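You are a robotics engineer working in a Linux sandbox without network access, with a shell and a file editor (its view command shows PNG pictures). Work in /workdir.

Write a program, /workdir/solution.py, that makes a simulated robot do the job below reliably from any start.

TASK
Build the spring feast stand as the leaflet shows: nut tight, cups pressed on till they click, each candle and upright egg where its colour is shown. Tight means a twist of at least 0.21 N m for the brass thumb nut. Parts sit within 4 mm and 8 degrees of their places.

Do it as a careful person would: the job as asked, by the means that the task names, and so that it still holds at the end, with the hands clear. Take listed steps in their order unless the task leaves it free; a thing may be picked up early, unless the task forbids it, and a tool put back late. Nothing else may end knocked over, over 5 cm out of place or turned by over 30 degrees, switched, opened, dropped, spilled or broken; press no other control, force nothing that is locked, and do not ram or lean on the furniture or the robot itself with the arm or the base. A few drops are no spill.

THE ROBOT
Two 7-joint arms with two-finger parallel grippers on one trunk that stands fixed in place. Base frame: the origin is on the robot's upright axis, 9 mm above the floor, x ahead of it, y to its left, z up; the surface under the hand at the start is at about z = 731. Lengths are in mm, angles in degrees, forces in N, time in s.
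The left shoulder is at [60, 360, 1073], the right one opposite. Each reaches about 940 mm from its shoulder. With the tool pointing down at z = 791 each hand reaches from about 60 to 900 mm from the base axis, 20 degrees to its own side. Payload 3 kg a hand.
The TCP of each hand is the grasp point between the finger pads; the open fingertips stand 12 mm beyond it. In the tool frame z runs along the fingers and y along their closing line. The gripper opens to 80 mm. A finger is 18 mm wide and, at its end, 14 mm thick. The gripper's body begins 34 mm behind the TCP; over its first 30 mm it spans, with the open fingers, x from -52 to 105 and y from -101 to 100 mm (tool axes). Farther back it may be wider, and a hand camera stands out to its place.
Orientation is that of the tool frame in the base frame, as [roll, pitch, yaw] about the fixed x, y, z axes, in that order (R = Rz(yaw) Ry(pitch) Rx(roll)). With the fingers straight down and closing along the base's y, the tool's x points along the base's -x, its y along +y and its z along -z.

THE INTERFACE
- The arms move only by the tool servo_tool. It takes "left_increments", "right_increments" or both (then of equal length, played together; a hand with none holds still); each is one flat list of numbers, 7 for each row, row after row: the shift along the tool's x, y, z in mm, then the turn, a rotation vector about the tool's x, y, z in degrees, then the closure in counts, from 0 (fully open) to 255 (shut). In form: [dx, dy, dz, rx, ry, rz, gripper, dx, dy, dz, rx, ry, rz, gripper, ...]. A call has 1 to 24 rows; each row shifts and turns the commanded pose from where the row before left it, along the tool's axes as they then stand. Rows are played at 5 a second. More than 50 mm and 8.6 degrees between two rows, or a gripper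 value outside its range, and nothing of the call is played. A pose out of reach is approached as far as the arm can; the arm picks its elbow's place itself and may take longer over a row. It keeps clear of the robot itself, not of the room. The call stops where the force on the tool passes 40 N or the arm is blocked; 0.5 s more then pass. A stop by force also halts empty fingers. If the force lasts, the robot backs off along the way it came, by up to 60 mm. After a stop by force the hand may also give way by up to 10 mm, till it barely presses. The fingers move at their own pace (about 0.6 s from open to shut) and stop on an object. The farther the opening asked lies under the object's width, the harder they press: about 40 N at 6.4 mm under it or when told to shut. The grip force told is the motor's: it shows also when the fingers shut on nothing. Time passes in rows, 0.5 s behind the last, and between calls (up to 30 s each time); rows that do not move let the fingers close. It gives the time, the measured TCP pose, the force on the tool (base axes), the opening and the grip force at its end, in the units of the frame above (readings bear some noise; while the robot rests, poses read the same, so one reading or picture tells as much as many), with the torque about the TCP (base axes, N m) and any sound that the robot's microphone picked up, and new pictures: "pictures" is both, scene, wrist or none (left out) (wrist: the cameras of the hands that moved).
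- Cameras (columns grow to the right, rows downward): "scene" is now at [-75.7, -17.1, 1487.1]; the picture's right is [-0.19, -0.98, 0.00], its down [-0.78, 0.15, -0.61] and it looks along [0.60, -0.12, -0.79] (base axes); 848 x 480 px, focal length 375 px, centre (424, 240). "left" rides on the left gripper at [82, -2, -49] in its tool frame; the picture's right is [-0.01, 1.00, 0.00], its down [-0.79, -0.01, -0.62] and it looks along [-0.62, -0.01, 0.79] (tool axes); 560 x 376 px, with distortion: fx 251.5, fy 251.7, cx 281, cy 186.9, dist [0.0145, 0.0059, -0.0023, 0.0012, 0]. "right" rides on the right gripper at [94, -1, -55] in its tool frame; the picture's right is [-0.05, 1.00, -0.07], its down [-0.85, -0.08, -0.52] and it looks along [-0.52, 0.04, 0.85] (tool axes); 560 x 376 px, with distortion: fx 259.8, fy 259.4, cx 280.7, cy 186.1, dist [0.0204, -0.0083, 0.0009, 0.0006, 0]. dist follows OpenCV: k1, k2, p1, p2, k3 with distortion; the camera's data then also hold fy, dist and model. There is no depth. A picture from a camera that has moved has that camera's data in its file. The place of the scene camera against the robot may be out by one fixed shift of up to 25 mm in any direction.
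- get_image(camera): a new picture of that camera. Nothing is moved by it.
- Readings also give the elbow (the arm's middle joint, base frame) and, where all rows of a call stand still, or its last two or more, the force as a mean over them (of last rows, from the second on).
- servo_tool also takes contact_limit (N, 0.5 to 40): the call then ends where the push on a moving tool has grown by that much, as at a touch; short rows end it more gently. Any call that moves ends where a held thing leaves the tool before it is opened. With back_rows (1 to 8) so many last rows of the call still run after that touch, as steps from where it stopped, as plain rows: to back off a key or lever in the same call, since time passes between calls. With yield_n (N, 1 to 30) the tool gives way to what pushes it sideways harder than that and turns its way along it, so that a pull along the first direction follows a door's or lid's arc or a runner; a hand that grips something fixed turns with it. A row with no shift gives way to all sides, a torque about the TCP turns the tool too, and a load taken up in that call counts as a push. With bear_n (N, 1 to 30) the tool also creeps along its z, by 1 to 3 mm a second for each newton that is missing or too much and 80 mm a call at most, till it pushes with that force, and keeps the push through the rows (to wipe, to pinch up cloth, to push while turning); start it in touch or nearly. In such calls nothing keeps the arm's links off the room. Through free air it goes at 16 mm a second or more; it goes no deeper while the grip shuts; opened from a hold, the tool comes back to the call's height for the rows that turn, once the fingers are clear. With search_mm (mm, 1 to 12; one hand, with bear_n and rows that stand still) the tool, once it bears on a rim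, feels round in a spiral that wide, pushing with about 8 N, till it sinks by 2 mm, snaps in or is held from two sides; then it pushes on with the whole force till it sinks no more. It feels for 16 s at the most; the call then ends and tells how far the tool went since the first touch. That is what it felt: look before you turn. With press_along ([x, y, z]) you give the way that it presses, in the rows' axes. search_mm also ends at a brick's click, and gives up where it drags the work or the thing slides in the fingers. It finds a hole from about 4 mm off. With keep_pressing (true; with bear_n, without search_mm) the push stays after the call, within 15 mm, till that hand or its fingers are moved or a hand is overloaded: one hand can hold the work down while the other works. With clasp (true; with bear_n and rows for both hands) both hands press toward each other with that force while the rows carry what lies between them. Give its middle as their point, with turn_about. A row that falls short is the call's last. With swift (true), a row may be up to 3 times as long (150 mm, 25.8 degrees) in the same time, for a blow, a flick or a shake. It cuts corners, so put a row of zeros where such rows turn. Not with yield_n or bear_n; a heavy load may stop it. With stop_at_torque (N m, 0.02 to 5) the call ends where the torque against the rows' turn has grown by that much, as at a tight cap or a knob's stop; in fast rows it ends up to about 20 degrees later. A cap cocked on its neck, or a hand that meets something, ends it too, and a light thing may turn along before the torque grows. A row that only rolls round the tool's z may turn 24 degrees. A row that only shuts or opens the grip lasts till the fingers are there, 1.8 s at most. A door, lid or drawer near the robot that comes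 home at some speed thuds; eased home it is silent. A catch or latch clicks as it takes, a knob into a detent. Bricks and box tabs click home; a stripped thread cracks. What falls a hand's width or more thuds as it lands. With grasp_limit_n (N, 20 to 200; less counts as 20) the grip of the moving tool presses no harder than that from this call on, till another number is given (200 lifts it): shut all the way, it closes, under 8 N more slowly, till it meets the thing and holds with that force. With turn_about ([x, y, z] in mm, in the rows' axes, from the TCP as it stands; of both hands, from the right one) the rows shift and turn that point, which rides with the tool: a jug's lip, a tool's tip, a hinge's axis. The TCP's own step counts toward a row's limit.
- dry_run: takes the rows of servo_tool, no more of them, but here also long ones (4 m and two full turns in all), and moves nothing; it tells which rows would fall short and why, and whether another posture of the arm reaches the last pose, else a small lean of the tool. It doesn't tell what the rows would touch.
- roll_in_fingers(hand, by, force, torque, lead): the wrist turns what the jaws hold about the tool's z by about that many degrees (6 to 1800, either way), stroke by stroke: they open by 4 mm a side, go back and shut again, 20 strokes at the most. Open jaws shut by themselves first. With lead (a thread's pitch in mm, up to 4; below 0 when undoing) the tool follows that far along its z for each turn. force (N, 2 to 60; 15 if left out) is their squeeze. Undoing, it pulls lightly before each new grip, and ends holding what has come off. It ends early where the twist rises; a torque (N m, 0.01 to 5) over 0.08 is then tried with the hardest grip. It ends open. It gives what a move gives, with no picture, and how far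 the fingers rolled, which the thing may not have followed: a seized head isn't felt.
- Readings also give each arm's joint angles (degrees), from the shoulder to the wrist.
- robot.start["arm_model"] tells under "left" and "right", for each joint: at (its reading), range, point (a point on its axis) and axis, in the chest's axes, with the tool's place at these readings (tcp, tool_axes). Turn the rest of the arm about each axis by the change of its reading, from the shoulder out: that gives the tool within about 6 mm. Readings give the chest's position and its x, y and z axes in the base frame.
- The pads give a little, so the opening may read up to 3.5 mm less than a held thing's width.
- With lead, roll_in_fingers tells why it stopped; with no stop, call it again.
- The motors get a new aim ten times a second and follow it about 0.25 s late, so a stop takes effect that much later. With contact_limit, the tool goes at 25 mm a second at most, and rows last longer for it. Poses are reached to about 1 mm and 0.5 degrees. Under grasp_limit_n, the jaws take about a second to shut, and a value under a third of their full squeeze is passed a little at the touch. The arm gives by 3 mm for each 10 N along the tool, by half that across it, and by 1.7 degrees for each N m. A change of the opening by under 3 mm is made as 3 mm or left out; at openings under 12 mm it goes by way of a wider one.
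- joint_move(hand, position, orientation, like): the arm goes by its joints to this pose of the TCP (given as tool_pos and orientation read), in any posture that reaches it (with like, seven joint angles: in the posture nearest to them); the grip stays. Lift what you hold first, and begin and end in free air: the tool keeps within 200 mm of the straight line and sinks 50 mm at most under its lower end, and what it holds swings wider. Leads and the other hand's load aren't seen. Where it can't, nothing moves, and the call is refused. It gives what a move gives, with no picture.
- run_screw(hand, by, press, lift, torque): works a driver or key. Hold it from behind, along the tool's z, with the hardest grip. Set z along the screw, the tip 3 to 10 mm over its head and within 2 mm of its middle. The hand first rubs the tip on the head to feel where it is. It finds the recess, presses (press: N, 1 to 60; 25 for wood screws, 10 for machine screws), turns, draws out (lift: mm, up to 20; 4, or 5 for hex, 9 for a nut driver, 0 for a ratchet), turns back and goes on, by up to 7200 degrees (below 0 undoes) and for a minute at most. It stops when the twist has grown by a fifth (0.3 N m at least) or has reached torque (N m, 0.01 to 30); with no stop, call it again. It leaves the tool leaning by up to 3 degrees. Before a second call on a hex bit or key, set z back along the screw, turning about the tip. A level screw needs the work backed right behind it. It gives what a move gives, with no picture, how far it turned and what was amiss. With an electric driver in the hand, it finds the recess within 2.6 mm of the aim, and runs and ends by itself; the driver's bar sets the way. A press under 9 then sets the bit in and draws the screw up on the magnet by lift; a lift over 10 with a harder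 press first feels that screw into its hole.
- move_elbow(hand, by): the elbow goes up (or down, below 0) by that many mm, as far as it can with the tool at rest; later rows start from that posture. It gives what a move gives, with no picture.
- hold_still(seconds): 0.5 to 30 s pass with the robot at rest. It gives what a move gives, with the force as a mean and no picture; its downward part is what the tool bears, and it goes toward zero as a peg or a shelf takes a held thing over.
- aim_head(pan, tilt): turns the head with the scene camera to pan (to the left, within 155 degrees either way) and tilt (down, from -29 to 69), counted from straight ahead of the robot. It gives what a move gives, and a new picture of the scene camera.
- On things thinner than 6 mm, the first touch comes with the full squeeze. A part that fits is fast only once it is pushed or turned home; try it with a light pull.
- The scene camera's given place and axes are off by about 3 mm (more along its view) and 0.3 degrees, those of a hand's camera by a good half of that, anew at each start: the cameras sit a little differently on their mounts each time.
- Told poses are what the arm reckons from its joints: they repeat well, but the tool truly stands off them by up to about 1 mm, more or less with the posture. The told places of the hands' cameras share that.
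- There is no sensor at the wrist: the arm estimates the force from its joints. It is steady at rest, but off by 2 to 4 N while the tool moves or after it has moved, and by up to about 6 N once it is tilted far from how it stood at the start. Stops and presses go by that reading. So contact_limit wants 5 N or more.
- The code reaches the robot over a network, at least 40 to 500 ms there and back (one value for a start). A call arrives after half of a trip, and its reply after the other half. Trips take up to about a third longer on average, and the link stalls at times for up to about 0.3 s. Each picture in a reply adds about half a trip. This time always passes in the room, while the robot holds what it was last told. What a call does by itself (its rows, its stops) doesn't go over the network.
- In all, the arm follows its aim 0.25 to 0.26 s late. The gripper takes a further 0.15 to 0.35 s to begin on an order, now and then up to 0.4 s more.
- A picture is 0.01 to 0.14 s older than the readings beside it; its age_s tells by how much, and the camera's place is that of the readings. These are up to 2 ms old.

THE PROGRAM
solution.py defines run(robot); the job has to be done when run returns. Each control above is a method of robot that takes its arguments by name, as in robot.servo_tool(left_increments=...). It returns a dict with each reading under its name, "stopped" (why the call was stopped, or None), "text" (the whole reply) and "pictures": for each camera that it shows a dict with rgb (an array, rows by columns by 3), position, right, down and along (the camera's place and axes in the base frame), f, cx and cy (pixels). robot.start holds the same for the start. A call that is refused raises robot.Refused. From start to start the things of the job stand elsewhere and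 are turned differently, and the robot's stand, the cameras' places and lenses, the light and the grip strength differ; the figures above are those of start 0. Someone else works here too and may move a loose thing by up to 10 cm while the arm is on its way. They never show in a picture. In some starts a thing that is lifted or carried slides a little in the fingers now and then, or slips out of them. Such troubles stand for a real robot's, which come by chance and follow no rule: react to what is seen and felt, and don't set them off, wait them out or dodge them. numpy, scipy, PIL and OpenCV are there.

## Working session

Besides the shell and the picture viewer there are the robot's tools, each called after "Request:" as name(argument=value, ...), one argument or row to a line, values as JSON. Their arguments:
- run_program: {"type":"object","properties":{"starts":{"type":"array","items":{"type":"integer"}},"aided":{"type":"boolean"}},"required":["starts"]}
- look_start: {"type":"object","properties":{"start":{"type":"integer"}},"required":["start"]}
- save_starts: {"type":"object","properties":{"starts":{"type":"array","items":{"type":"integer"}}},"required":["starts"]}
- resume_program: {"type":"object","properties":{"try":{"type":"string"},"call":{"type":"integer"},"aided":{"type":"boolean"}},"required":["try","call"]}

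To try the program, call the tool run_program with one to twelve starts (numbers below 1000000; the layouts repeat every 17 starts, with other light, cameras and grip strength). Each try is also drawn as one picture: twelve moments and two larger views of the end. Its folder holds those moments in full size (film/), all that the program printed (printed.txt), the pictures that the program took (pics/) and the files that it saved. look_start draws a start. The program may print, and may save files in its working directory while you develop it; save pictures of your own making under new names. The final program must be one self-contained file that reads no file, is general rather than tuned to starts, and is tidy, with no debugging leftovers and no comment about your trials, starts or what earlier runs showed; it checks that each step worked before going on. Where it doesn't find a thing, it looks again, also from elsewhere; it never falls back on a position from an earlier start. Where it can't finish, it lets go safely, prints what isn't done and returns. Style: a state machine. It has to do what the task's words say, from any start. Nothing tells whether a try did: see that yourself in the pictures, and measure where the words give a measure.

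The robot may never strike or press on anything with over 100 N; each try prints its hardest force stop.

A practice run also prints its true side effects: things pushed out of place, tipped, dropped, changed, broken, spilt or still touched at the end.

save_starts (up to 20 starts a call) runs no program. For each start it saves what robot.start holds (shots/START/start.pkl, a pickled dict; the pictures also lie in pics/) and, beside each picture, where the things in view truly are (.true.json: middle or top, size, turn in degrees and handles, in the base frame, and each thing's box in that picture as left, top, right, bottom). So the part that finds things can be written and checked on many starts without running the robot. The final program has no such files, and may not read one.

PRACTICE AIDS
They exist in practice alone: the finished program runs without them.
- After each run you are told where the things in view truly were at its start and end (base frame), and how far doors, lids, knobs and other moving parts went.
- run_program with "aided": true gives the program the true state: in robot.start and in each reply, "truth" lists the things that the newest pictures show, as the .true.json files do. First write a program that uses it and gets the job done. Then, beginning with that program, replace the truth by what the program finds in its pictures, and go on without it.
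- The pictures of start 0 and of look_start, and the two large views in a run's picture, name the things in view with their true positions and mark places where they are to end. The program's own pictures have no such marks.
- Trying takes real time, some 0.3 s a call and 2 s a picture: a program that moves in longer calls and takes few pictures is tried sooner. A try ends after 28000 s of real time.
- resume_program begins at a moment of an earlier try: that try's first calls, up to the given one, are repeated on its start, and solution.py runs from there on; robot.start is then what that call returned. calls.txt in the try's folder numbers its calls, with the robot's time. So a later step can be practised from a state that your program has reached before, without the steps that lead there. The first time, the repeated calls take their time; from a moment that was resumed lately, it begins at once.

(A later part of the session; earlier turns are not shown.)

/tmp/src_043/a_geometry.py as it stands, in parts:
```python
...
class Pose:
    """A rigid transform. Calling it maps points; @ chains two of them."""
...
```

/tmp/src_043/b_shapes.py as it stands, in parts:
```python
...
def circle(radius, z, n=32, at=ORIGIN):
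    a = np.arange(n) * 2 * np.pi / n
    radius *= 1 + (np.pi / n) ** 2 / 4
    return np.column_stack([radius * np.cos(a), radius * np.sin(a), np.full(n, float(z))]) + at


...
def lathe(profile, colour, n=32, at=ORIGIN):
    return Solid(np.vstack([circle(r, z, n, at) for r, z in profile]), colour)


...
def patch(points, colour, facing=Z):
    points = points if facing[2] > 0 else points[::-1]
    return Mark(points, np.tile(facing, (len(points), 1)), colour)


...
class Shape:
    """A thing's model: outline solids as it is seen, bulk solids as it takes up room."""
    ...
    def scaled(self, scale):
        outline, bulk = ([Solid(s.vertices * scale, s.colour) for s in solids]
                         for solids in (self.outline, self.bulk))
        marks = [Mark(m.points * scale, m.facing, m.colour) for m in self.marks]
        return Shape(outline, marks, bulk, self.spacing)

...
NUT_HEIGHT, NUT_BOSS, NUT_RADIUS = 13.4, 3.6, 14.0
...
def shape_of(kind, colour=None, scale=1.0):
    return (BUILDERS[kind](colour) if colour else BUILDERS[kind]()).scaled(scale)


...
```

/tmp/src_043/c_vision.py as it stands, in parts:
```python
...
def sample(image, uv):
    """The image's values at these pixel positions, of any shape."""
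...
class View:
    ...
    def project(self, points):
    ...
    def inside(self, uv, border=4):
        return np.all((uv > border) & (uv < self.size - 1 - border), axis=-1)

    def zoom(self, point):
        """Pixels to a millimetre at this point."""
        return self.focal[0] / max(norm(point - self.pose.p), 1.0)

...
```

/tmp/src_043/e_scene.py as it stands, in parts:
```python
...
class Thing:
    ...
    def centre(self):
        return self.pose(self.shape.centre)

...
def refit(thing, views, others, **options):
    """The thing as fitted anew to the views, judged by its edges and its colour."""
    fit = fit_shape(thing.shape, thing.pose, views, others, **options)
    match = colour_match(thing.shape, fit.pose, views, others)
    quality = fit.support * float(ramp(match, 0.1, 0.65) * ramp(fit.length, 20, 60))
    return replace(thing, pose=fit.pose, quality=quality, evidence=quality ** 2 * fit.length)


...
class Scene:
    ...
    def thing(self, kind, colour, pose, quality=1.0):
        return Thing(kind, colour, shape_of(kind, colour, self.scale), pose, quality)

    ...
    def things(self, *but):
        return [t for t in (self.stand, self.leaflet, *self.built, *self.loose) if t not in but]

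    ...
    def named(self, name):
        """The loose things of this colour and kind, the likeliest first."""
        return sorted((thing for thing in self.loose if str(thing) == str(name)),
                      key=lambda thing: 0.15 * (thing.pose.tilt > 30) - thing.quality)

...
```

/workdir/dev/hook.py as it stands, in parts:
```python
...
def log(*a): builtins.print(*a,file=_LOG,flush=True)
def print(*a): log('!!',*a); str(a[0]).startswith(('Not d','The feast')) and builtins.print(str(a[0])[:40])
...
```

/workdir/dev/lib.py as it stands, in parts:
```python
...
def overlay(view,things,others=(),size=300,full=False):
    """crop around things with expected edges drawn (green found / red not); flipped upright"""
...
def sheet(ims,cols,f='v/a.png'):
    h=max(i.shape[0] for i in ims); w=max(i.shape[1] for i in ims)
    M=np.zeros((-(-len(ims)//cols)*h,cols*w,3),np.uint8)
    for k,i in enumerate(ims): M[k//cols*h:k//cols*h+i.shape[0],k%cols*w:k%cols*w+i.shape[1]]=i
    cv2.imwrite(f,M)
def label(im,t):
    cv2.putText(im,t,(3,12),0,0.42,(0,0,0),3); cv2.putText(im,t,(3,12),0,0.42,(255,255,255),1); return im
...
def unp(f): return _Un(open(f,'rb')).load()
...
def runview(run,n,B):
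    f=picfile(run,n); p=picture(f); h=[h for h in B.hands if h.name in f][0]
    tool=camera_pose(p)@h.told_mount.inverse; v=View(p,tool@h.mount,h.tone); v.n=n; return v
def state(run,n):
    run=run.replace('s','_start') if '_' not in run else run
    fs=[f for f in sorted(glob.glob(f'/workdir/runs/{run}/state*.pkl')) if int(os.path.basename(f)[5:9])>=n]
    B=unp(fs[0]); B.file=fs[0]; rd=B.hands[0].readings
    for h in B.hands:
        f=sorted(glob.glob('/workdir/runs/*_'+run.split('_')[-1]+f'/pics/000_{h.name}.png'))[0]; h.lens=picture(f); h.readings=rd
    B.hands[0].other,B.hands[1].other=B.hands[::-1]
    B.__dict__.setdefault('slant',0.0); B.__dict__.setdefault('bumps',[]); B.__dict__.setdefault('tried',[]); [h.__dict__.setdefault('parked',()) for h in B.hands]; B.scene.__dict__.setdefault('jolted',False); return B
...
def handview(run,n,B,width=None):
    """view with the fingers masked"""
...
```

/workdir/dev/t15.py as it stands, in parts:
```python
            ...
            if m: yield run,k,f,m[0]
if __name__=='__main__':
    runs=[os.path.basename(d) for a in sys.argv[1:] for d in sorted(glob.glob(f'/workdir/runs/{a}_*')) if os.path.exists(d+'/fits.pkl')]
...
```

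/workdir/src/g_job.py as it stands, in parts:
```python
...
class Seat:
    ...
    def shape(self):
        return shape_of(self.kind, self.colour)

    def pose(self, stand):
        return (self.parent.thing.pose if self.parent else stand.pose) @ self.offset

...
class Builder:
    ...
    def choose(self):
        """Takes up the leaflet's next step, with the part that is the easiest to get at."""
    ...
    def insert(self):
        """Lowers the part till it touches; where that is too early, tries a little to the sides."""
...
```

```bash
cd /workdir && f=runs/049_start78/log.txt; sed -n '/^LOCATE nut/,$p' $f | grep -E "^(!!|LOCATE|SEARCH|  = |  fit[0-9]+ r1[0-9] )|grasp_" | cut -c1-160 | head -40; python3 - <<'EOF'
import sys; sys.path.insert(0,'/workdir/dev')
from lib import *
for f in sorted(glob.glob('runs/049_start78/state*choose.pkl')):
    n=int(os.path.basename(f)[5:9])
    if n>=520:
        B=unp(f); print(n,[(t.kind,*t.centre.round().astype(int).tolist(),round(t.pose.tilt),round(t.quality,2)) for t in B.scene.loose if t.kind=='nut' or (n<530 and t.kind in('cup','arm'))])
EOF
grep -A22 "^CHECK_SEAT arm" runs/049_start71/log.txt | grep -E "^  fit" | cut -c1-130;  grep -h -B1 -E "^@@.* 6$" runs/049*/log.txt | cut -c1-150
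```

```text
LOCATE nut #526 t1283
!! locate (nut): the part is not where it was
LOCATE nut #533 t1295
!! locate (nut): the part is not where it was
SEARCH nut #539 t1310
LOCATE nut #543 t1320
!! locate (nut): the part is not where it was
LOCATE nut #549 t1342
!! locate (nut): the part is not where it was
LOCATE nut #560 t1367
  = nut (301.5 271.7 738.1) tilt 7.2 q 0.42  | SET_ASIDE cost 52 lean 23 spin -9
  fit94 r16 [569] d (0.1 -0.4 -0.0) rot (0.0 0.2 0.1) sup 0.40 len 296
!! pick (nut): the part is not where it was
LOCATE nut #571 t1398
!! locate (nut): the part is not where it was
LOCATE nut #578 t1417
  = nut (300.2 271.8 738.3) tilt 0.0 q 0.38 err(-0.8 0.8 0.3) tilt 0/0 dyaw -0 | SET_ASIDE cost 44 lean 30 spin -10
  fit95 r16 [586] d (0.7 -0.4 -0.0) rot (-0.2 0.1 0.2) sup 0.53 len 291
   #588 l servo 1 grasp_=200 (304.8 271.3 747.4) F(1 0 1) M -0.04 w 26.6 j3 31 j7 19 
!! pick (nut): the nut slipped out of the fingers
SEARCH nut #592 t1447
LOCATE nut #603 t1477
!! locate (nut): the part is not where it was
LOCATE nut #614 t1511
!! locate (nut): the part is not where it was
LOCATE nut #621 t1535
!! locate (nut): the part is not where it was
LOCATE nut #626 t1551
!! locate (nut): the part is not where it was
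LOCATE nut #632 t1560
!! locate (nut): the part is not where it was
LOCATE nut #645 t1604
!! locate (nut): the part is not where it was
!! Not done: nut, cup, cup, cup, cup, pot, blue candle, green candle, yellow candle, red candle
526 [('cup', 493, -507, 747, 0, 0.9), ('cup', 343, -432, 749, 0, 0.93), ('cup', 339, -335, 748, 0, 0.76), ('nut', 300, 272, 738, 9, 0.57), ('cup', 691, -126, 742, 0, 0.67), ('nut', 616, -204, 742, 0, 0.44)]
533 [('nut', 616, -204, 742, 0, 0.44)]
539 []
543 [('nut', 537, -393, 750, 67, 0.57)]
549 [('nut', 603, -209, 750, 70, 0.63)]
560 [('nut', 302, 272, 736, 0, 0.72), ('nut', 607, -198, 746, 18, 0.46)]
571 [('nut', 607, -198, 746, 18, 0.46), ('nut', 301, 272, 738, 7, 0.42)]
578 [('nut', 301, 272, 738, 7, 0.42)]
592 []
603 [('nut', 300, 271, 738, 5, 0.53)]
614 [('nut', 612, -199, 743, 0, 0.39)]
621 [('nut', 538, -406, 743, 0, 0.46)]
626 [('nut', 525, -282, 741, 25, 0.38), ('nut', 516, -210, 742, 0, 0.47), ('nut', 612, -201, 744, 0, 0.53), ('nut', 313, 245, 742, 0, 0.7)]
632 [('nut', 525, -282, 741, 25, 0.38), ('nut', 516, -210, 742, 0, 0.47), ('nut', 612, -201, 744, 0, 0.53)]
645 [('nut', 525, -282, 741, 25, 0.38), ('nut', 304, 269, 739, 0, 0.73)]
  fit48 r135 [247, 249] d (0.9 0.4 -0.0) rot (0.0 -0.0 0.0) sup 0.70 len 3070
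  fit49 r46 [247, 249] d (-0.0 -1.7 0.8) rot (3.7 -1.6 -0.4) sup 0.77 len 507
  fit50 r46 [247, 249] d (0.5 -0.6 -5.8) rot (-3.1 5.5 -2.2) sup 0.37 len 485
  fit51 r46 [247, 249] d (-4.5 1.3 -0.8) rot (-0.9 -7.5 6.3) sup 0.18 len 517
  fit52 r46 [247, 249] d (-1.7 -0.6 8.1) rot (7.3 -4.7 1.7) sup 0.23 len 587
  sight yellow candle fit134 True q0.80 off (-0.0 0.1 0.0) ideal (0.6 -1.0 -3.4) tilt 5.1 err(0.6 0.9 -2.4) tilt 5/6 dyaw -0
@@ yellow 4.7 -0.9 -1.2 6
--
  sight yellow candle fit142 True q0.78 off (0.0 0.9 -0.6) ideal (1.4 -0.0 -4.3) tilt 5.7 err(0.4 -0.2 -1.8) tilt 6/6 dyaw 0
@@ yellow 5.8 0.5 -2.8 6
```

```bash
cd /workdir && f=runs/049_start78/log.txt; sed -n '/^LOCATE nut #526/,/^LOCATE nut #533/p;/^LOCATE nut #578/,/^SEARCH/p;/^LOCATE nut #645/,$p' $f | cut -c1-120 | sed -E 's/ F\(.* w / w /; s/ j3.*//' | paste -sd' ' | tr -s ' '; sed -n 194,208p src/b_shapes.py; grep -n "NUT_" src/b_shapes.py; python3 - <<'EOF'
import sys,re; sys.path.insert(0,'/workdir/dev')
from lib import *
run='049_start78'; B=state(run,526); nut=B.scene.thing('nut',None,Pose([301,271,738]-shape_of('nut',None).centre))
ns=[int(x) for x in re.findall(r'#(\d+) pic',open(f'runs/{run}/log.txt').read()) if int(x)>526]; ims=[]
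for n in ns:
    v=handview(run,n,B)
    if v.inside(v.project(nut.centre[None]))[0] and v.zoom(nut.centre)>1: ims.append(label(overlay(v,[nut],size=190),str(n)))
v=handview(run,ns[0],B); ims=[overlay(v,[nut],size=190,full=True)]+ims
sheet(ims[:12],6)
EOF
```

```text
LOCATE nut #526 t1283 #527 r servo 5 (480.2 -401.3 1061.9) w 14.1 #528 l servo 11 (479.9 458.4 1061.0) w 0.0 #529 l servo 8 (357.9 321.2 865.8) w 0.0 #530 pic #531 l servo 5 (416.0 211.3 883.7) w 0.0 #532 pic !! locate (nut): the part is not where it was RECOVER nut #532 t1294 #533 l servo 1 (415.9 211.7 883.8) w 0.0 CHOOSE nut #533 t1295 LOCATE nut #533 t1295 LOCATE nut #578 t1417 #579 l servo 9 (375.1 371.5 881.5) w 45.9 #580 pic #581 l servo 6 (360.6 210.5 866.1) w 45.9 #582 pic PLAN nut #582 t1423 #583 l servo 12 (479.6 557.2 1061.9) w 45.9 = nut (300.2 271.8 738.3) tilt 0.0 q 0.38 err(-0.8 0.8 0.3) tilt 0/0 dyaw -0 | SET_ASIDE cost 44 lean 30 spin -10 PICK nut #583 t1431 #584 l servo 1 (479.6 557.0 1061.7) w 45.9 #585 l servo 14 (319.8 267.2 774.3) w 45.9 #586 pic fit95 r16 [586] d (0.7 -0.4 -0.0) rot (-0.2 0.1 0.2) sup 0.53 len 291 #587 l servo 13 contac=9.0 (304.6 271.1 747.3) w 45.9 #588 l servo 1 grasp_=200 (304.8 271.3 747.4) w 26.6 #589 pic #590 l servo 8 (304.5 271.0 785.6) w 0.0 !! pick (nut): the nut slipped out of the fingers RECOVER nut #590 t1443 #591 l servo 1 (304.8 271.1 785.2) w 0.0 #592 l servo 18 contac=18.0 (326.3 267.1 824.3) w 0.0 CHOOSE nut #592 t1447 SEARCH nut #592 t1447 LOCATE nut #645 t1604 #646 r servo 13 (480.6 -502.7 1062.3) w 14.1 #647 l servo 13 (376.9 156.9 884.2) w 0.0 #648 pic #649 l servo 6 (346.7 302.4 884.4) w 0.0 #650 pic !! locate (nut): the part is not where it was FINISH nut #650 t1619 #651 l servo 10 (480.9 556.6 1063.0) w 0.0 !! Not done: nut, cup, cup, cup, cup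, pot, blue candle, green candle, yellow candle, red candle

def dish_shape():
    boss = lathe([(11, 0), (11, 12)], "copper", 16)
    bulk = [boss, lathe([(43, 11), (43, DISH_FLOOR - 0.5)], "copper")]
    bulk += wall([(40.5, DISH_FLOOR), (43, 11), (DISH_RADIUS, DISH_HEIGHT), (43.2, DISH_HEIGHT)], "copper", 20)
    marks = [patch(circle(4.1, DISH_FLOOR, 16), "dark"), patch(circle(43.2, DISH_HEIGHT, 48), "dark")]
    return Shape([boss, lathe([(43, 11), (DISH_RADIUS, DISH_HEIGHT)], "copper", 48)], marks, bulk)


def nut_shape():
    marks = [patch(circle(4.25, NUT_HEIGHT, 16), "dark"), patch(circle(4.25, 0, 16), "dark", -Z)]
    return Shape([lathe([(NUT_RADIUS, NUT_BOSS), (NUT_RADIUS, NUT_HEIGHT)], "brass"),
                  lathe([(8, 0), (8, NUT_BOSS)], "brass", 16)], marks)


139:NUT_HEIGHT, NUT_BOSS, NUT_RADIUS = 13.4, 3.6, 14.0
204:    marks = [patch(circle(4.25, NUT_HEIGHT, 16), "dark"), patch(circle(4.25, 0, 16), "dark", -Z)]
205:    return Shape([lathe([(NUT_RADIUS, NUT_BOSS), (NUT_RADIUS, NUT_HEIGHT)], "brass"),
206:                  lathe([(8, 0), (8, NUT_BOSS)], "brass", 16)], marks)
```

View /workdir/v/a.png

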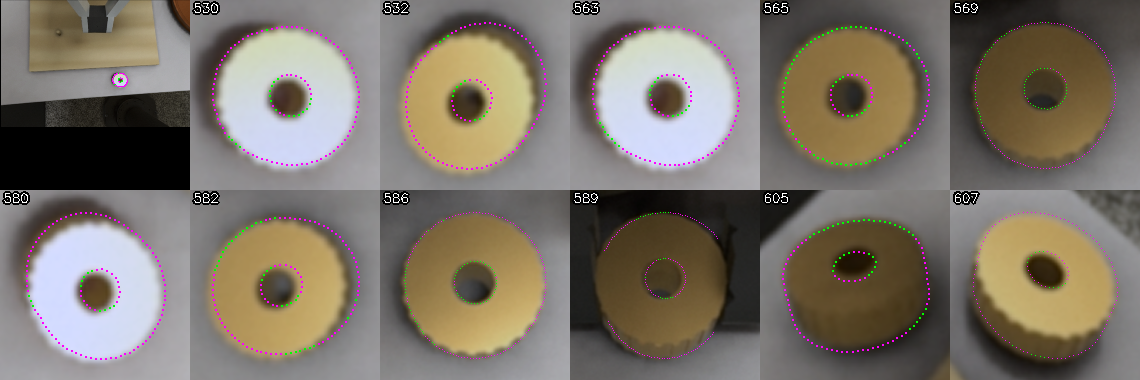

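```bash
cd /workdir && sed -n 1,260p src/c_vision.py; grep -n -A42 "def viewpoint" src/f_plan.py; grep -n "troubles\|variety" src/*.py | cut -c1-150
```

```text
# ---------------------------------------------------------------- vision

# Soft limits of each colour: hue and saturation, each as (out, in, in, out).
PALETTE = {
    "brass": ((24, 30, 58, 68), (0.3, 0.42, 2, 3)),
    "yellow": ((29, 35, 56, 66), (0.55, 0.7, 2, 3)),
    "red": ((-30, -18, 11, 16), (0.45, 0.6, 2, 3)),
    "green": ((68, 85, 160, 180), (0.28, 0.42, 2, 3)),
    "blue": ((190, 205, 245, 265), (0.3, 0.45, 2, 3)),
    "copper": ((5, 11, 27, 32), (0.4, 0.52, 2, 3)),
    "walnut": ((-15, -2, 26, 33), (0.1, 0.2, 0.5, 0.62)),
    "wood": ((18, 26, 50, 60), (0.12, 0.22, 0.5, 0.62)),
    "white": ((-99, -98, 398, 399), (-2, -1, 0.18, 0.33)),
}
COPPER_HUE = 21.0
TINTS = {"brass": (170, 120, 45), "yellow": (170, 130, 15), "red": (150, 30, 25), "green": (35, 120, 45),
         "blue": (30, 60, 150), "copper": (170, 80, 50)}
GAMMA, SHADE = 1.6, 0.7


def sample(image, uv):
    """The image's values at these pixel positions, of any shape."""
    shape = uv.shape[:-1]
    uv = np.nan_to_num(uv.reshape(-1, 2)).clip(-9, 9999).astype(np.float32)
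    count = len(uv)
    grid = np.pad(uv, ((0, 256 - count % 256), (0, 0))).reshape(-1, 256, 2)
    values = cv2.remap(image, grid, None, cv2.INTER_LINEAR, borderMode=cv2.BORDER_REPLICATE)
    return values.reshape((-1,) + image.shape[2:])[:count].reshape(shape + image.shape[2:])


def camera_pose(picture):
    u, _, vt = np.linalg.svd(np.column_stack([picture["right"], picture["down"], picture["along"]]))
    return Pose(picture["position"], u @ vt)


@dataclass
class Tone:
    """A camera's colour correction: channel gains, and the hue in which it shows the tray."""
    gain: tuple = (1.0, 1.0, 1.0)
    copper_hue: float = COPPER_HUE
    leeway: tuple = ()  # colours, each with the share of its soft limits by which its range of hues is widened


class View:
    """A picture with its camera. in_front holds the (shape, pose) of the fingers and of their load."""

    def __init__(self, picture, pose, tone=Tone(), in_front=()):
        self.raw, self.pose, self.tone, self.in_front = np.asarray(picture["rgb"]), pose, tone, list(in_front)
        self.focal = vec(picture["f"], picture.get("fy", picture["f"]))
        self.middle = vec(picture["cx"], picture["cy"]) - 0.5
        self.distortion = np.asarray(picture.get("dist", np.zeros(5)), float)
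        self.size = vec(*self.raw.shape[1::-1])
        self.maps = {}

    @cached_property
    def rgb(self):
        return cv2.GaussianBlur(self.raw * np.float32(self.tone.gain), (0, 0), 0.7)

    @cached_property
    def hsv(self):
        hue, saturation, value = cv2.split(cv2.cvtColor(self.rgb, cv2.COLOR_RGB2HSV))
        hue = np.interp(hue, (0, self.tone.copper_hue, 45, 300, 300.1, 360), (0, COPPER_HUE, 45, 300, -60, 0))
        return np.float32(hue), saturation, value

    @cached_property
    def darkness(self):
        value = self.hsv[2] + 10
        return 1 - value / cv2.morphologyEx(value, cv2.MORPH_CLOSE, np.ones((11, 11)))

    @cached_property
    def covered(self):
        return self.silhouette(self.in_front)

    def likeness(self, colour):
        """For each pixel, from 0 to 1, how well it matches the colour."""
        if colour not in self.maps:
            hue, saturation, value = self.hsv
            match = ramp(value, 10, 22)
            if colour == "walnut":  # its colour gets deeper in the shade
                match, saturation = match * ramp(value, 145, 120), saturation * (1 - 0.25 * ramp(value, 70, 50))
            if colour == "brass":  # it has the hue of the boards, and has to stand out from them
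                behind = cv2.morphologyEx(cv2.blur(saturation, (3, 3))[::3, ::3], cv2.MORPH_OPEN,
                                          cv2.getStructuringElement(cv2.MORPH_ELLIPSE, (11, 11)))
                behind = cv2.resize(cv2.dilate(behind, np.ones((5, 5))), saturation.shape[::-1])
                saturation = saturation - 0.5 * np.minimum(behind, 0.42)
            leeways = dict(self.tone.leeway).get(colour, 0), 0
            for channel, (a, b, c, d), leeway in zip((hue, saturation), PALETTE[colour], leeways):
                match = match * ramp(channel + leeway * (b - a), a, b) * ramp(channel - leeway * (d - c), d, c)
            self.maps[colour] = np.float32(match)
        return self.maps[colour]

    def project(self, points):
        q = self.pose.local(points)
        depth = np.maximum(q[..., 2], 1.0)
        x, y = q[..., 0] / depth, q[..., 1] / depth
        k1, k2, p1, p2, k3 = self.distortion
        r2 = np.minimum(x * x + y * y, 3.0)
        radial = 1 + r2 * (k1 + r2 * (k2 + r2 * k3))
        skew = 2 * (p1 * y.clip(-2, 2) + p2 * x.clip(-2, 2))
        return np.stack([x * (radial + skew) + p2 * r2, y * (radial + skew) + p1 * r2], -1) * self.focal + self.middle

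    def rays(self, uv):
        uv = np.asarray(uv, float)
        plain = cv2.undistortPoints(((uv - self.middle) / self.focal).reshape(-1, 1, 2), np.eye(3), self.distortion)
        rays = unit(np.column_stack([plain[:, 0], np.ones(len(plain))])) @ self.pose.R.T
        return rays.reshape(uv.shape[:-1] + (3,))

    def on_level(self, uv, z):
        rays = self.rays(uv)
        return self.pose.p + rays * ((z - self.pose.p[2]) / np.minimum(rays[..., 2], -0.01))[..., None]

    def inside(self, uv, border=4):
        return np.all((uv > border) & (uv < self.size - 1 - border), axis=-1)

    def zoom(self, point):
        """Pixels to a millimetre at this point."""
        return self.focal[0] / max(norm(point - self.pose.p), 1.0)

    def sees(self, points, others=(), margin=1.0):
        """Which points are in the picture with none of the other things before them."""
        seen = self.inside(self.project(points))
        way = points - self.pose.p
        for _, depth in self.entries(unit(way), [*others, *self.in_front], margin):
            seen &= depth > norm(way, axis=1) - 2 * margin
        return seen

    def entries(self, rays, things, margin):
        """Each solid of these things near the rays, with where the rays enter it."""
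        for shape, pose in things:
            eye, local = pose.local(self.pose.p), rays @ pose.R
            way = shape.centre - eye
            if len(rays) and way @ way - max((local @ way).max(), 0) ** 2 < (shape.radius + margin) ** 2:
                for solid in shape.bulk:
                    yield solid, solid.entry(eye, local, margin)

    def silhouette(self, things, colours=None):
        """A mask of these things, or of their parts that have one of these colours."""
        mask = np.zeros(self.raw.shape[:2], np.uint8)
        for shape, pose in things:
            for solid in shape.bulk:
                if colours is None or solid.colour in colours:
                    points = pose(solid.vertices)
                    points = points[self.pose.local(points)[:, 2] > 10]
                    if len(points) > 2:
                        corners = (self.project(points).clip(-4000, 4000) * 8).astype(np.int32)
                        cv2.fillConvexPoly(mask, cv2.convexHull(corners), 1, shift=3)
        return mask

    def blobs(self, colour, skip):
        """Patches of the colour outside the mask, each as an array of its pixels."""
        mask = np.uint8((self.likeness(colour) > 0.5) & (cv2.dilate(skip, np.ones((7, 7))) == 0))
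        _, labels, stats, _ = cv2.connectedComponentsWithStats(mask)
        return [np.argwhere(labels[y:y + h, x:x + w] == i)[:, ::-1] + (x, y)
                for i, (x, y, w, h, area) in enumerate(stats) if i and area >= 25]


def measure_tone(views):
    """The correction that turns the table, which fills most of these views, a middle grey."""
    spots = np.mgrid[300:800:6.0, -450:450:6.0, 735:736].reshape(3, -1).T
    rgb = np.vstack([sample(view.rgb, view.project(spots[view.sees(spots)])) for view in views]) + 1
    grey = np.ones(3, np.float32)
    for spread in (0.35, 0.15, 0.08):
        plain = np.ptp(rgb / grey, axis=1) < spread * np.max(rgb / grey, axis=1)
        grey = np.median(rgb[plain], axis=0) if plain.any() else grey
    hue, saturation, _ = cv2.cvtColor(rgb[None] / grey, cv2.COLOR_RGB2HSV)[0].T
    return Tone(150 / grey, np.median([COPPER_HUE, *hue[(saturation > 0.55) & (hue > 8) & (hue < 34)]]))


def consensus(views, colour, points, others=()):
    """How well each point matches the colour, or a dark spot, as a mean over the views that see it."""
    seen = np.array([view.sees(points, others) for view in views])
    match = np.array([sample(view.darkness if colour == "dark" else view.likeness(colour), view.project(points))
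                      for view in views])
    return (seen * match).sum(0) / np.maximum(seen.sum(0), 1)


def along_loop(view, loop, spacing):
    """Evenly spread picture points on a closed line: segment index, point and right-hand normal."""
    uv = view.project(loop)
    steps = np.roll(uv, -1, 0) - uv
    lengths = np.minimum(norm(steps, axis=1), 2000) + 1e-9
    ends = np.cumsum(lengths)
    at = np.arange(spacing / 2, ends[-1], spacing)
    index = np.searchsorted(ends, at)
    share = 1 - (ends[index] - at) / lengths[index]
    points = loop[index] + share[:, None] * (np.roll(loop, -1, 0) - loop)[index]
    return index, points, unit(steps[index])[:, ::-1] * (-1, 1)


def edge_spacing(view, shape, pose):
    return np.clip(view.zoom(pose(shape.centre)) * shape.radius / 25, 1.5, 4.0)


def expected_edges(view, shape, pose, others):
    """The visible edge points of a posed shape, their outward picture normals and inner colours."""
    spacing, found = edge_spacing(view, shape, pose), []
    for number, solid in enumerate(shape.outline):
        vertices = pose(solid.vertices)
        hull = cv2.convexHull(view.project(vertices).astype(np.float32), clockwise=True, returnPoints=False)
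        found.append((*along_loop(view, vertices[hull[:, 0]], spacing)[1:], solid.colour, number))
    for mark in shape.marks:
        index, points, normals = along_loop(view, pose(mark.points), spacing)
        front = np.sum(mark.facing[index] @ pose.R.T * unit(view.pose.p - points), axis=1) > 0.25
        found.append((points[front], normals[front], mark.colour, -1))
    points, normals = (np.vstack([f[k] for f in found]) for k in (0, 1))
    colours, owner = (np.repeat([f[k] for f in found], [len(f[0]) for f in found]) for k in (2, 3))
    uv = view.project(points)
    keep = view.inside(uv)
    points, normals, colours, owner, uv = (a[keep] for a in (points, normals, colours, owner, uv))
    if not len(points):
        return points, normals, colours
    on_outline = owner >= 0
    rays, distance = view.rays(uv + 1.5 * normals * on_outline[:, None]), norm(points - view.pose.p, axis=1)
    keep = np.ones(len(points), bool)
    for number, solid in enumerate(shape.outline):
        depth = solid.entry(pose.local(view.pose.p), rays @ pose.R)
        keep &= ~(on_outline & (owner != number) & np.isfinite(depth) & (colours == solid.colour))
    for things, margin in (([(shape, pose)], -0.3), ([*others, *view.in_front], 1.2)):
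        for solid, depth in view.entries(rays, things, margin):
            keep &= (depth > distance - 1.5) & ~(on_outline & np.isfinite(depth) & (colours == solid.colour))
    return points[keep], normals[keep], colours[keep]


def find_edges(view, uv, normals, colours, reach):
    """Along each normal: how far off the likeliest real edge lies (pixels), and how clear it is."""
    offsets = np.arange(-math.ceil(reach) - 2, math.ceil(reach) + 2.1, 0.5)
    lines = uv[:, None] + offsets[:, None] * normals[:, None]
    profile = sample(view.rgb, lines)
    profile = (profile / (profile.mean((1, 2))[:, None, None] + 15)) ** GAMMA / GAMMA
    change = profile[:, 5:-3] - profile[:, 3:-5]
    fitting = np.zeros(change.shape[:2])
    for colour in set(colours):
        rows = colours == colour
        if colour in ("dark", "light"):
            fitting[rows] = 0.7 * (change[rows].sum(2) * (1 if colour == "dark" else -1) > 0)
        else:
            like = sample(view.likeness(colour), lines[rows])
            inner, outer = like[:, 1:-7], like[:, 8:]
            fitting[rows] = (0.15 + 0.85 * inner) * (1 - (0.3 if colour == "white" else 0.85) * outer)
        if colour in TINTS:  # mere shading of the thing's own colour counts for less
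            tint = unit(vec(*TINTS[colour]) ** GAMMA)
            change[rows] -= SHADE * (change[rows] @ tint)[..., None] * tint
    strength = norm(change, axis=2)
    peak = (strength[:, 1:-1] >= strength[:, :-2]) & (strength[:, 1:-1] > strength[:, 2:])
    clarity = (fitting * strength / (strength + 0.05) * ramp(strength, 0.015, 0.04))[:, 1:-1] * peak
    offsets = offsets[5:-5]
    best = np.argmax(clarity * np.exp(-(offsets / reach) ** 2), axis=1)
    rows = np.arange(len(uv))
    before, at, after = (strength[rows, best + k] for k in range(3))
    fraction = np.clip((after - before) / np.maximum(4 * at - 2 * before - 2 * after, 1e-9), -0.5, 0.5)
    return offsets[best] + fraction / 2, np.minimum(clarity[rows, best] * 2.5, 1)


@dataclass
class Fit:
    pose: Pose
    support: float  # the share of the expected edges that was found in place
    length: float  # of the expected edges, in pixels
    scale: float = 1.0

278:    def viewpoint(self, points, screens, earlier, R=None, distance=150, slant=25):
279-        """Rows to a pose that shows the points past the screens, from another side than the earlier views.
280-
281-        The line of sight should be about that long, and at least that far off the vertical.
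282-        """
283-        hand, middle, options = self.hand, points.mean(0), []
284-        turns = [turn(Z, spin) @ turn(Y, lean) @ DOWN for spin in range(-120, 121, 30) for lean in (0, 25, -20)]
285-        for tool_R in turns if R is None else [R, *turns]:
286-            effort = norm(turn_vector(tool_R.T @ (hand.pose.R if R is None else R))) / (25 if R is None else 4)
287-            for offset in itertools.product(vec(-20, 25, 70) - slant, (-55, 0, 55), (60, 85, 110, 140, 180, 230, 290)):
288-                tool = Pose(middle - tool_R @ offset, tool_R)
289-                sight = middle - tool(hand.mount.p)
290-                apart = min((angle(sight, middle - view.pose.p) for view in earlier), default=90)
291-                steeper = slant - angle(sight, -Z)
292-                cost = (effort + self.strain(tool) + abs(norm(sight) - distance) / 6 + max(slant + 10 - apart, 0)
293-                        + max(steeper * slant / 37, -(steeper + 20) / 3, 0) + 2 * (offset[1] == 0)
294-                        + norm(tool.p - hand.pose.p) / 150 + self.jitter())
295-                options.append((cost, tool))
296-        best, corners = (math.inf, None), box_corners(self.boxes)
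297-        for cost, tool in sorted(options, key=lambda option: option[0]):
298-            if cost >= best[0] - 3:
299-                break
300-            if tool(corners)[:, 2].min() > self.scene.z + CARRY_HEIGHT and self.gaps(tool, self.boxes, 16).min() >= 16:
301-                cost += 60 * (1 - hand.view(hand.lens, tool).sees(points, screens).mean())
302-                rows = cost < best[0] - 3 and self.route(tool)
303-                if rows and cost + rows.cost < best[0]:
304-                    best = cost + rows.cost, rows
305-        return best[1]
306-
307-    def best_option(self, places, grasp, spares, limit=math.inf):
308-        """The best of the places at which the hand can get to a part in this grasp, or None."""
309-        options = []
310-        for spare in spares:
311-            boxes = hand_boxes(grasp.width + spare)
312-            for place in places:
313-                tool = place.pose @ grasp.tool
314-                if tool.R[2, 2] < -0.3 and abs(tool.R[2, 1]) < 0.52:
315-                    cost = place.cost + self.strain(tool) + 30 * abs(tool.R[2, 1]) + spares[0] - spare + self.jitter()
316-                    if cost < limit:
317-                        options.append(Option(cost + self.crowding(tool, boxes), tool, grasp.width, spare, place))
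318-        best, tried = None, []
319-        for option in sorted(options, key=lambda option: option.cost):
320-            tool = option.tool
src/f_plan.py:176:    def __init__(self, scene, hand, ignore=(), variety=0, bumps=(), other_at=None):
src/f_plan.py:184:        self.variety, self.random = variety, np.random.default_rng(variety)
src/f_plan.py:197:        return 8 * np.clip(self.variety - 1, 0, 3) * self.random.random()
src/f_plan.py:212:        doubt = max(4 + self.variety - 4 * len(self.bumps), 1)  # about the fittings, till a bump bears them out
src/g_job.py:102:        self.troubles = self.misses = 0
src/g_job.py:113:                self.troubles += 1
src/g_job.py:114:                state = State.RECOVER if self.troubles <= MOST_TROUBLES else State.FINISH
src/g_job.py:115:                if self.troubles > MOST_TROUBLES + 3:
src/g_job.py:123:        variety = self.troubles + (self.seat.rounds // 4 if self.seat else 0)
src/g_job.py:124:        return Planner(self.scene, hand or self.hand, ignore, variety, self.bumps)
src/g_job.py:144:        y = np.clip(self.scene.stand.pose.p[1] + (530 if self.troubles else 430) * hand.side, -600, 600)
src/g_job.py:240:                lean = angle(hand.mount.R[:, 2], Z) - pitch + 4 * self.troubles
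src/g_job.py:264:        if fit.support < 0.5 - 0.03 * self.troubles:
src/g_job.py:268:        self.seats, self.troubles = leaflet_steps(scene.scale, eggs, candles), 0
src/g_job.py:295:            hand.tone.leeway = tuple((colour, 0.3 * (self.troubles % 3)) for colour in self.seat.shape.colours)
src/g_job.py:353:        self.troubles, self.seat.suspect = self.troubles + 3, True
src/g_job.py:368:        if self.thing.quality < 0.48 - 0.02 * self.troubles:
src/g_job.py:738:            seat.done, seat.passed, self.troubles, self.bumps = True, True, 0, []
src/g_job.py:772:        if self.troubles % 3 == 0 or min(hand.roll_left(1), hand.roll_left(-1)) < -12:
src/g_job.py:775:        if self.troubles % 4 == 0:  # what is known of the stand and its surroundings may be wrong
```

```bash
cd /workdir && cat > /tmp/gl.py <<'EOF'
import sys,re,collections; sys.path.insert(0,'/workdir/dev')
from lib import *
R=collections.defaultdict(list)
for d in sorted(glob.glob('runs/04[01489]_*')+glob.glob('runs/038_*')):
    run=os.path.basename(d); L=open(d+'/log.txt').read()
    for m in re.finditer(r'^LOCATE (?:\w+ )?(nut|dish|hub|cup|pot) #(\d+).*\n((?:  .*\n)*)(PLAN|!!)',L,re.M):
        ns=[int(x) for x in re.findall(r'#(\d+) pic',m[3])][:2]
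        if len(ns)<2 or m[4]!='PLAN': 
            R['fail '+m[1]].append(run); continue
        B=state(run,ns[-1]); t=B.thing; g=[]
        for n in ns:
            v=runview(run,n,B); P=t.pose(t.shape.core); g.append(float((sample(v.raw.max(2),v.project(P))>=248).mean()))
        R[m[1]].append((round(max(g),2),round(t.quality,2),run[:3]+run[9:],ns[0]))
for k,v in R.items():
    if k.startswith('fail'): print(k,collections.Counter(v).most_common(8)); continue
    a=np.array([x[:2] for x in v]); print(k,len(v),'glare>0.3:',(a[:,0]>0.3).sum(),'q pct',np.percentile(a[:,1],(0,10,50)),sorted(v)[::-1][:7],'LOW',sorted(v,key=lambda x:x[1])[:4])
EOF
python3 /tmp/gl.py
```

```text
hub 48 glare>0.3: 0 q pct [0.8  0.83 0.9 ] [(0.0, 0.99, '04866', 193), (0.0, 0.99, '04866', 170), (0.0, 0.98, '04966', 144), (0.0, 0.98, '04882', 139), (0.0, 0.98, '04866', 181), (0.0, 0.97, '044126', 148), (0.0, 0.97, '041117', 159)] LOW [(0.0, 0.8, '044123', 139), (0.0, 0.81, '03889', 141), (0.0, 0.82, '041111', 142), (0.0, 0.82, '041116', 139)]
dish 43 glare>0.3: 4 q pct [0.73 0.89 0.96] [(0.82, 0.94, '041117', 330), (0.6, 0.99, '04092', 259), (0.47, 0.89, '04968', 334), (0.43, 0.93, '03889', 251), (0.3, 0.93, '03898', 301), (0.3, 0.87, '044123', 250), (0.23, 0.93, '04972', 371)] LOW [(0.0, 0.73, '041110', 272), (0.0, 0.81, '03893', 256), (0.0, 0.85, '041116', 250), (0.3, 0.87, '044123', 250)]
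nut 61 glare>0.3: 6 q pct [0.38 0.51 0.75] [(0.87, 0.53, '04968', 365), (0.82, 0.6, '044126', 355), (0.77, 0.42, '04978', 563), (0.77, 0.38, '04978', 580), (0.53, 0.71, '03887', 277), (0.5, 0.78, '041102', 352), (0.1, 0.64, '041106', 319)] LOW [(0.77, 0.38, '04978', 580), (0.0, 0.39, '03899', 567), (0.77, 0.42, '04978', 563), (0.0, 0.45, '04095', 316)]
fail nut [('049_start78', 11), ('038_start99', 3), ('044_start126', 3), ('038_start100', 2), ('040_start95', 2), ('040_start92', 1), ('041_start104', 1), ('049_start72', 1)]
cup 198 glare>0.3: 0 q pct [0.45 0.72 0.89] [(0.28, 0.52, '040101', 580), (0.23, 0.79, '040101', 552), (0.23, 0.76, '041103', 580), (0.22, 0.71, '04966', 568), (0.15, 0.88, '040107', 560), (0.1, 0.87, '044126', 530), (0.08, 0.93, '04092', 514)] LOW [(0.0, 0.45, '03886', 603), (0.0, 0.49, '03886', 550), (0.28, 0.52, '040101', 580), (0.0, 0.55, '03886', 504)]
pot 40 glare>0.3: 0 q pct [0.6  0.71 0.75] [(0.0, 0.85, '03887', 556), (0.0, 0.84, '040107', 607), (0.0, 0.83, '041113', 658), (0.0, 0.81, '044126', 626), (0.0, 0.81, '041110', 584), (0.0, 0.81, '041102', 657), (0.0, 0.81, '04091', 603)] LOW [(0.0, 0.6, '040105', 624), (0.0, 0.68, '04882', 861), (0.0, 0.69, '03885', 650), (0.0, 0.69, '041111', 599)]
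fail cup [('038_start86', 8), ('038_start88', 1), ('038_start89', 1), ('038_start98', 1), ('041_start113', 1), ('048_start82', 1), ('049_start74', 1)]
fail hub [('048_start64', 1), ('048_start78', 1)]
fail dish [('048_start80', 1), ('048_start82', 1)]
```

```bash
cd /workdir && cat > /tmp/nt.py <<'EOF'
import sys,re,collections; sys.path.insert(0,'/workdir/dev')
from lib import *
def cases():
    C=[]
    for d in sorted(glob.glob('runs/04[01489]_*')+glob.glob('runs/038_*')):
        run=os.path.basename(d); L=open(d+'/log.txt').read()
        for m in re.finditer(r'^LOCATE nut #(\d+).*\n((?:  .*\n)*)(PLAN|!!)',L,re.M):
            ns=[int(x) for x in re.findall(r'#(\d+) pic',m[2])][:2]
            if len(ns)<2: continue
            if m[3]=='PLAN': B=state(run,ns[-1]); t=B.thing
            else:
                B=state(run,int(m[1])); t=(B.scene.named('nut') or [None])[0]
                if t is None: continue
            C.append((run[:3]+'_'+run[9:],m[3]=='PLAN',B,t,[handview(run,n,B) for n in ns]))
    return C
if __name__=='__main__':
    C=cases(); ims=[]
    for name,ok,B,t,V in C:
        if (not ok and name!='049_78') or (ok and t.quality<0.56):
            f=refit(t,V,B.scene.things(t),slack=(5,5,2,2,2,2))
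            ims+=[label(overlay(v,[f],size=105),f'{name} {"+" if ok else "-"}' if v is V[0] else 'q%.2f'%f.quality) for v in V]
    sheet(ims,12)
    for r,hole in ((14,4.25),(13.8,4.25),(13.6,4.25),(13.4,4.25),(13.7,4.1),(13.7,4.4)):
        marks = [patch(circle(hole, NUT_HEIGHT, 16), "dark"), patch(circle(hole, 0, 16), "dark", -Z)]
        S=Shape([lathe([(r, NUT_BOSS), (r, NUT_HEIGHT)], "brass"),lathe([(8, 0), (8, NUT_BOSS)], "brass", 16)], marks)
        q=[refit(replace(t,shape=S.scaled(B.scene.scale)),V,B.scene.things(t),slack=(3,3,1,2,2,3),reaches=(4,3,2)).quality for name,ok,B,t,V in C if ok]
        print(r,hole,np.mean(q).round(3),np.percentile(q,(0,10,25,50)))
EOF
python3 /tmp/nt.py
```

```text
14 4.25 0.727 [0.38 0.5  0.63 0.74]
13.8 4.25 0.738 [0.39 0.5  0.67 0.77]
13.6 4.25 0.742 [0.4  0.52 0.67 0.77]
13.4 4.25 0.725 [0.4  0.49 0.67 0.78]
13.7 4.1 0.741 [0.41 0.52 0.63 0.77]
13.7 4.4 0.746 [0.42 0.52 0.64 0.78]
```

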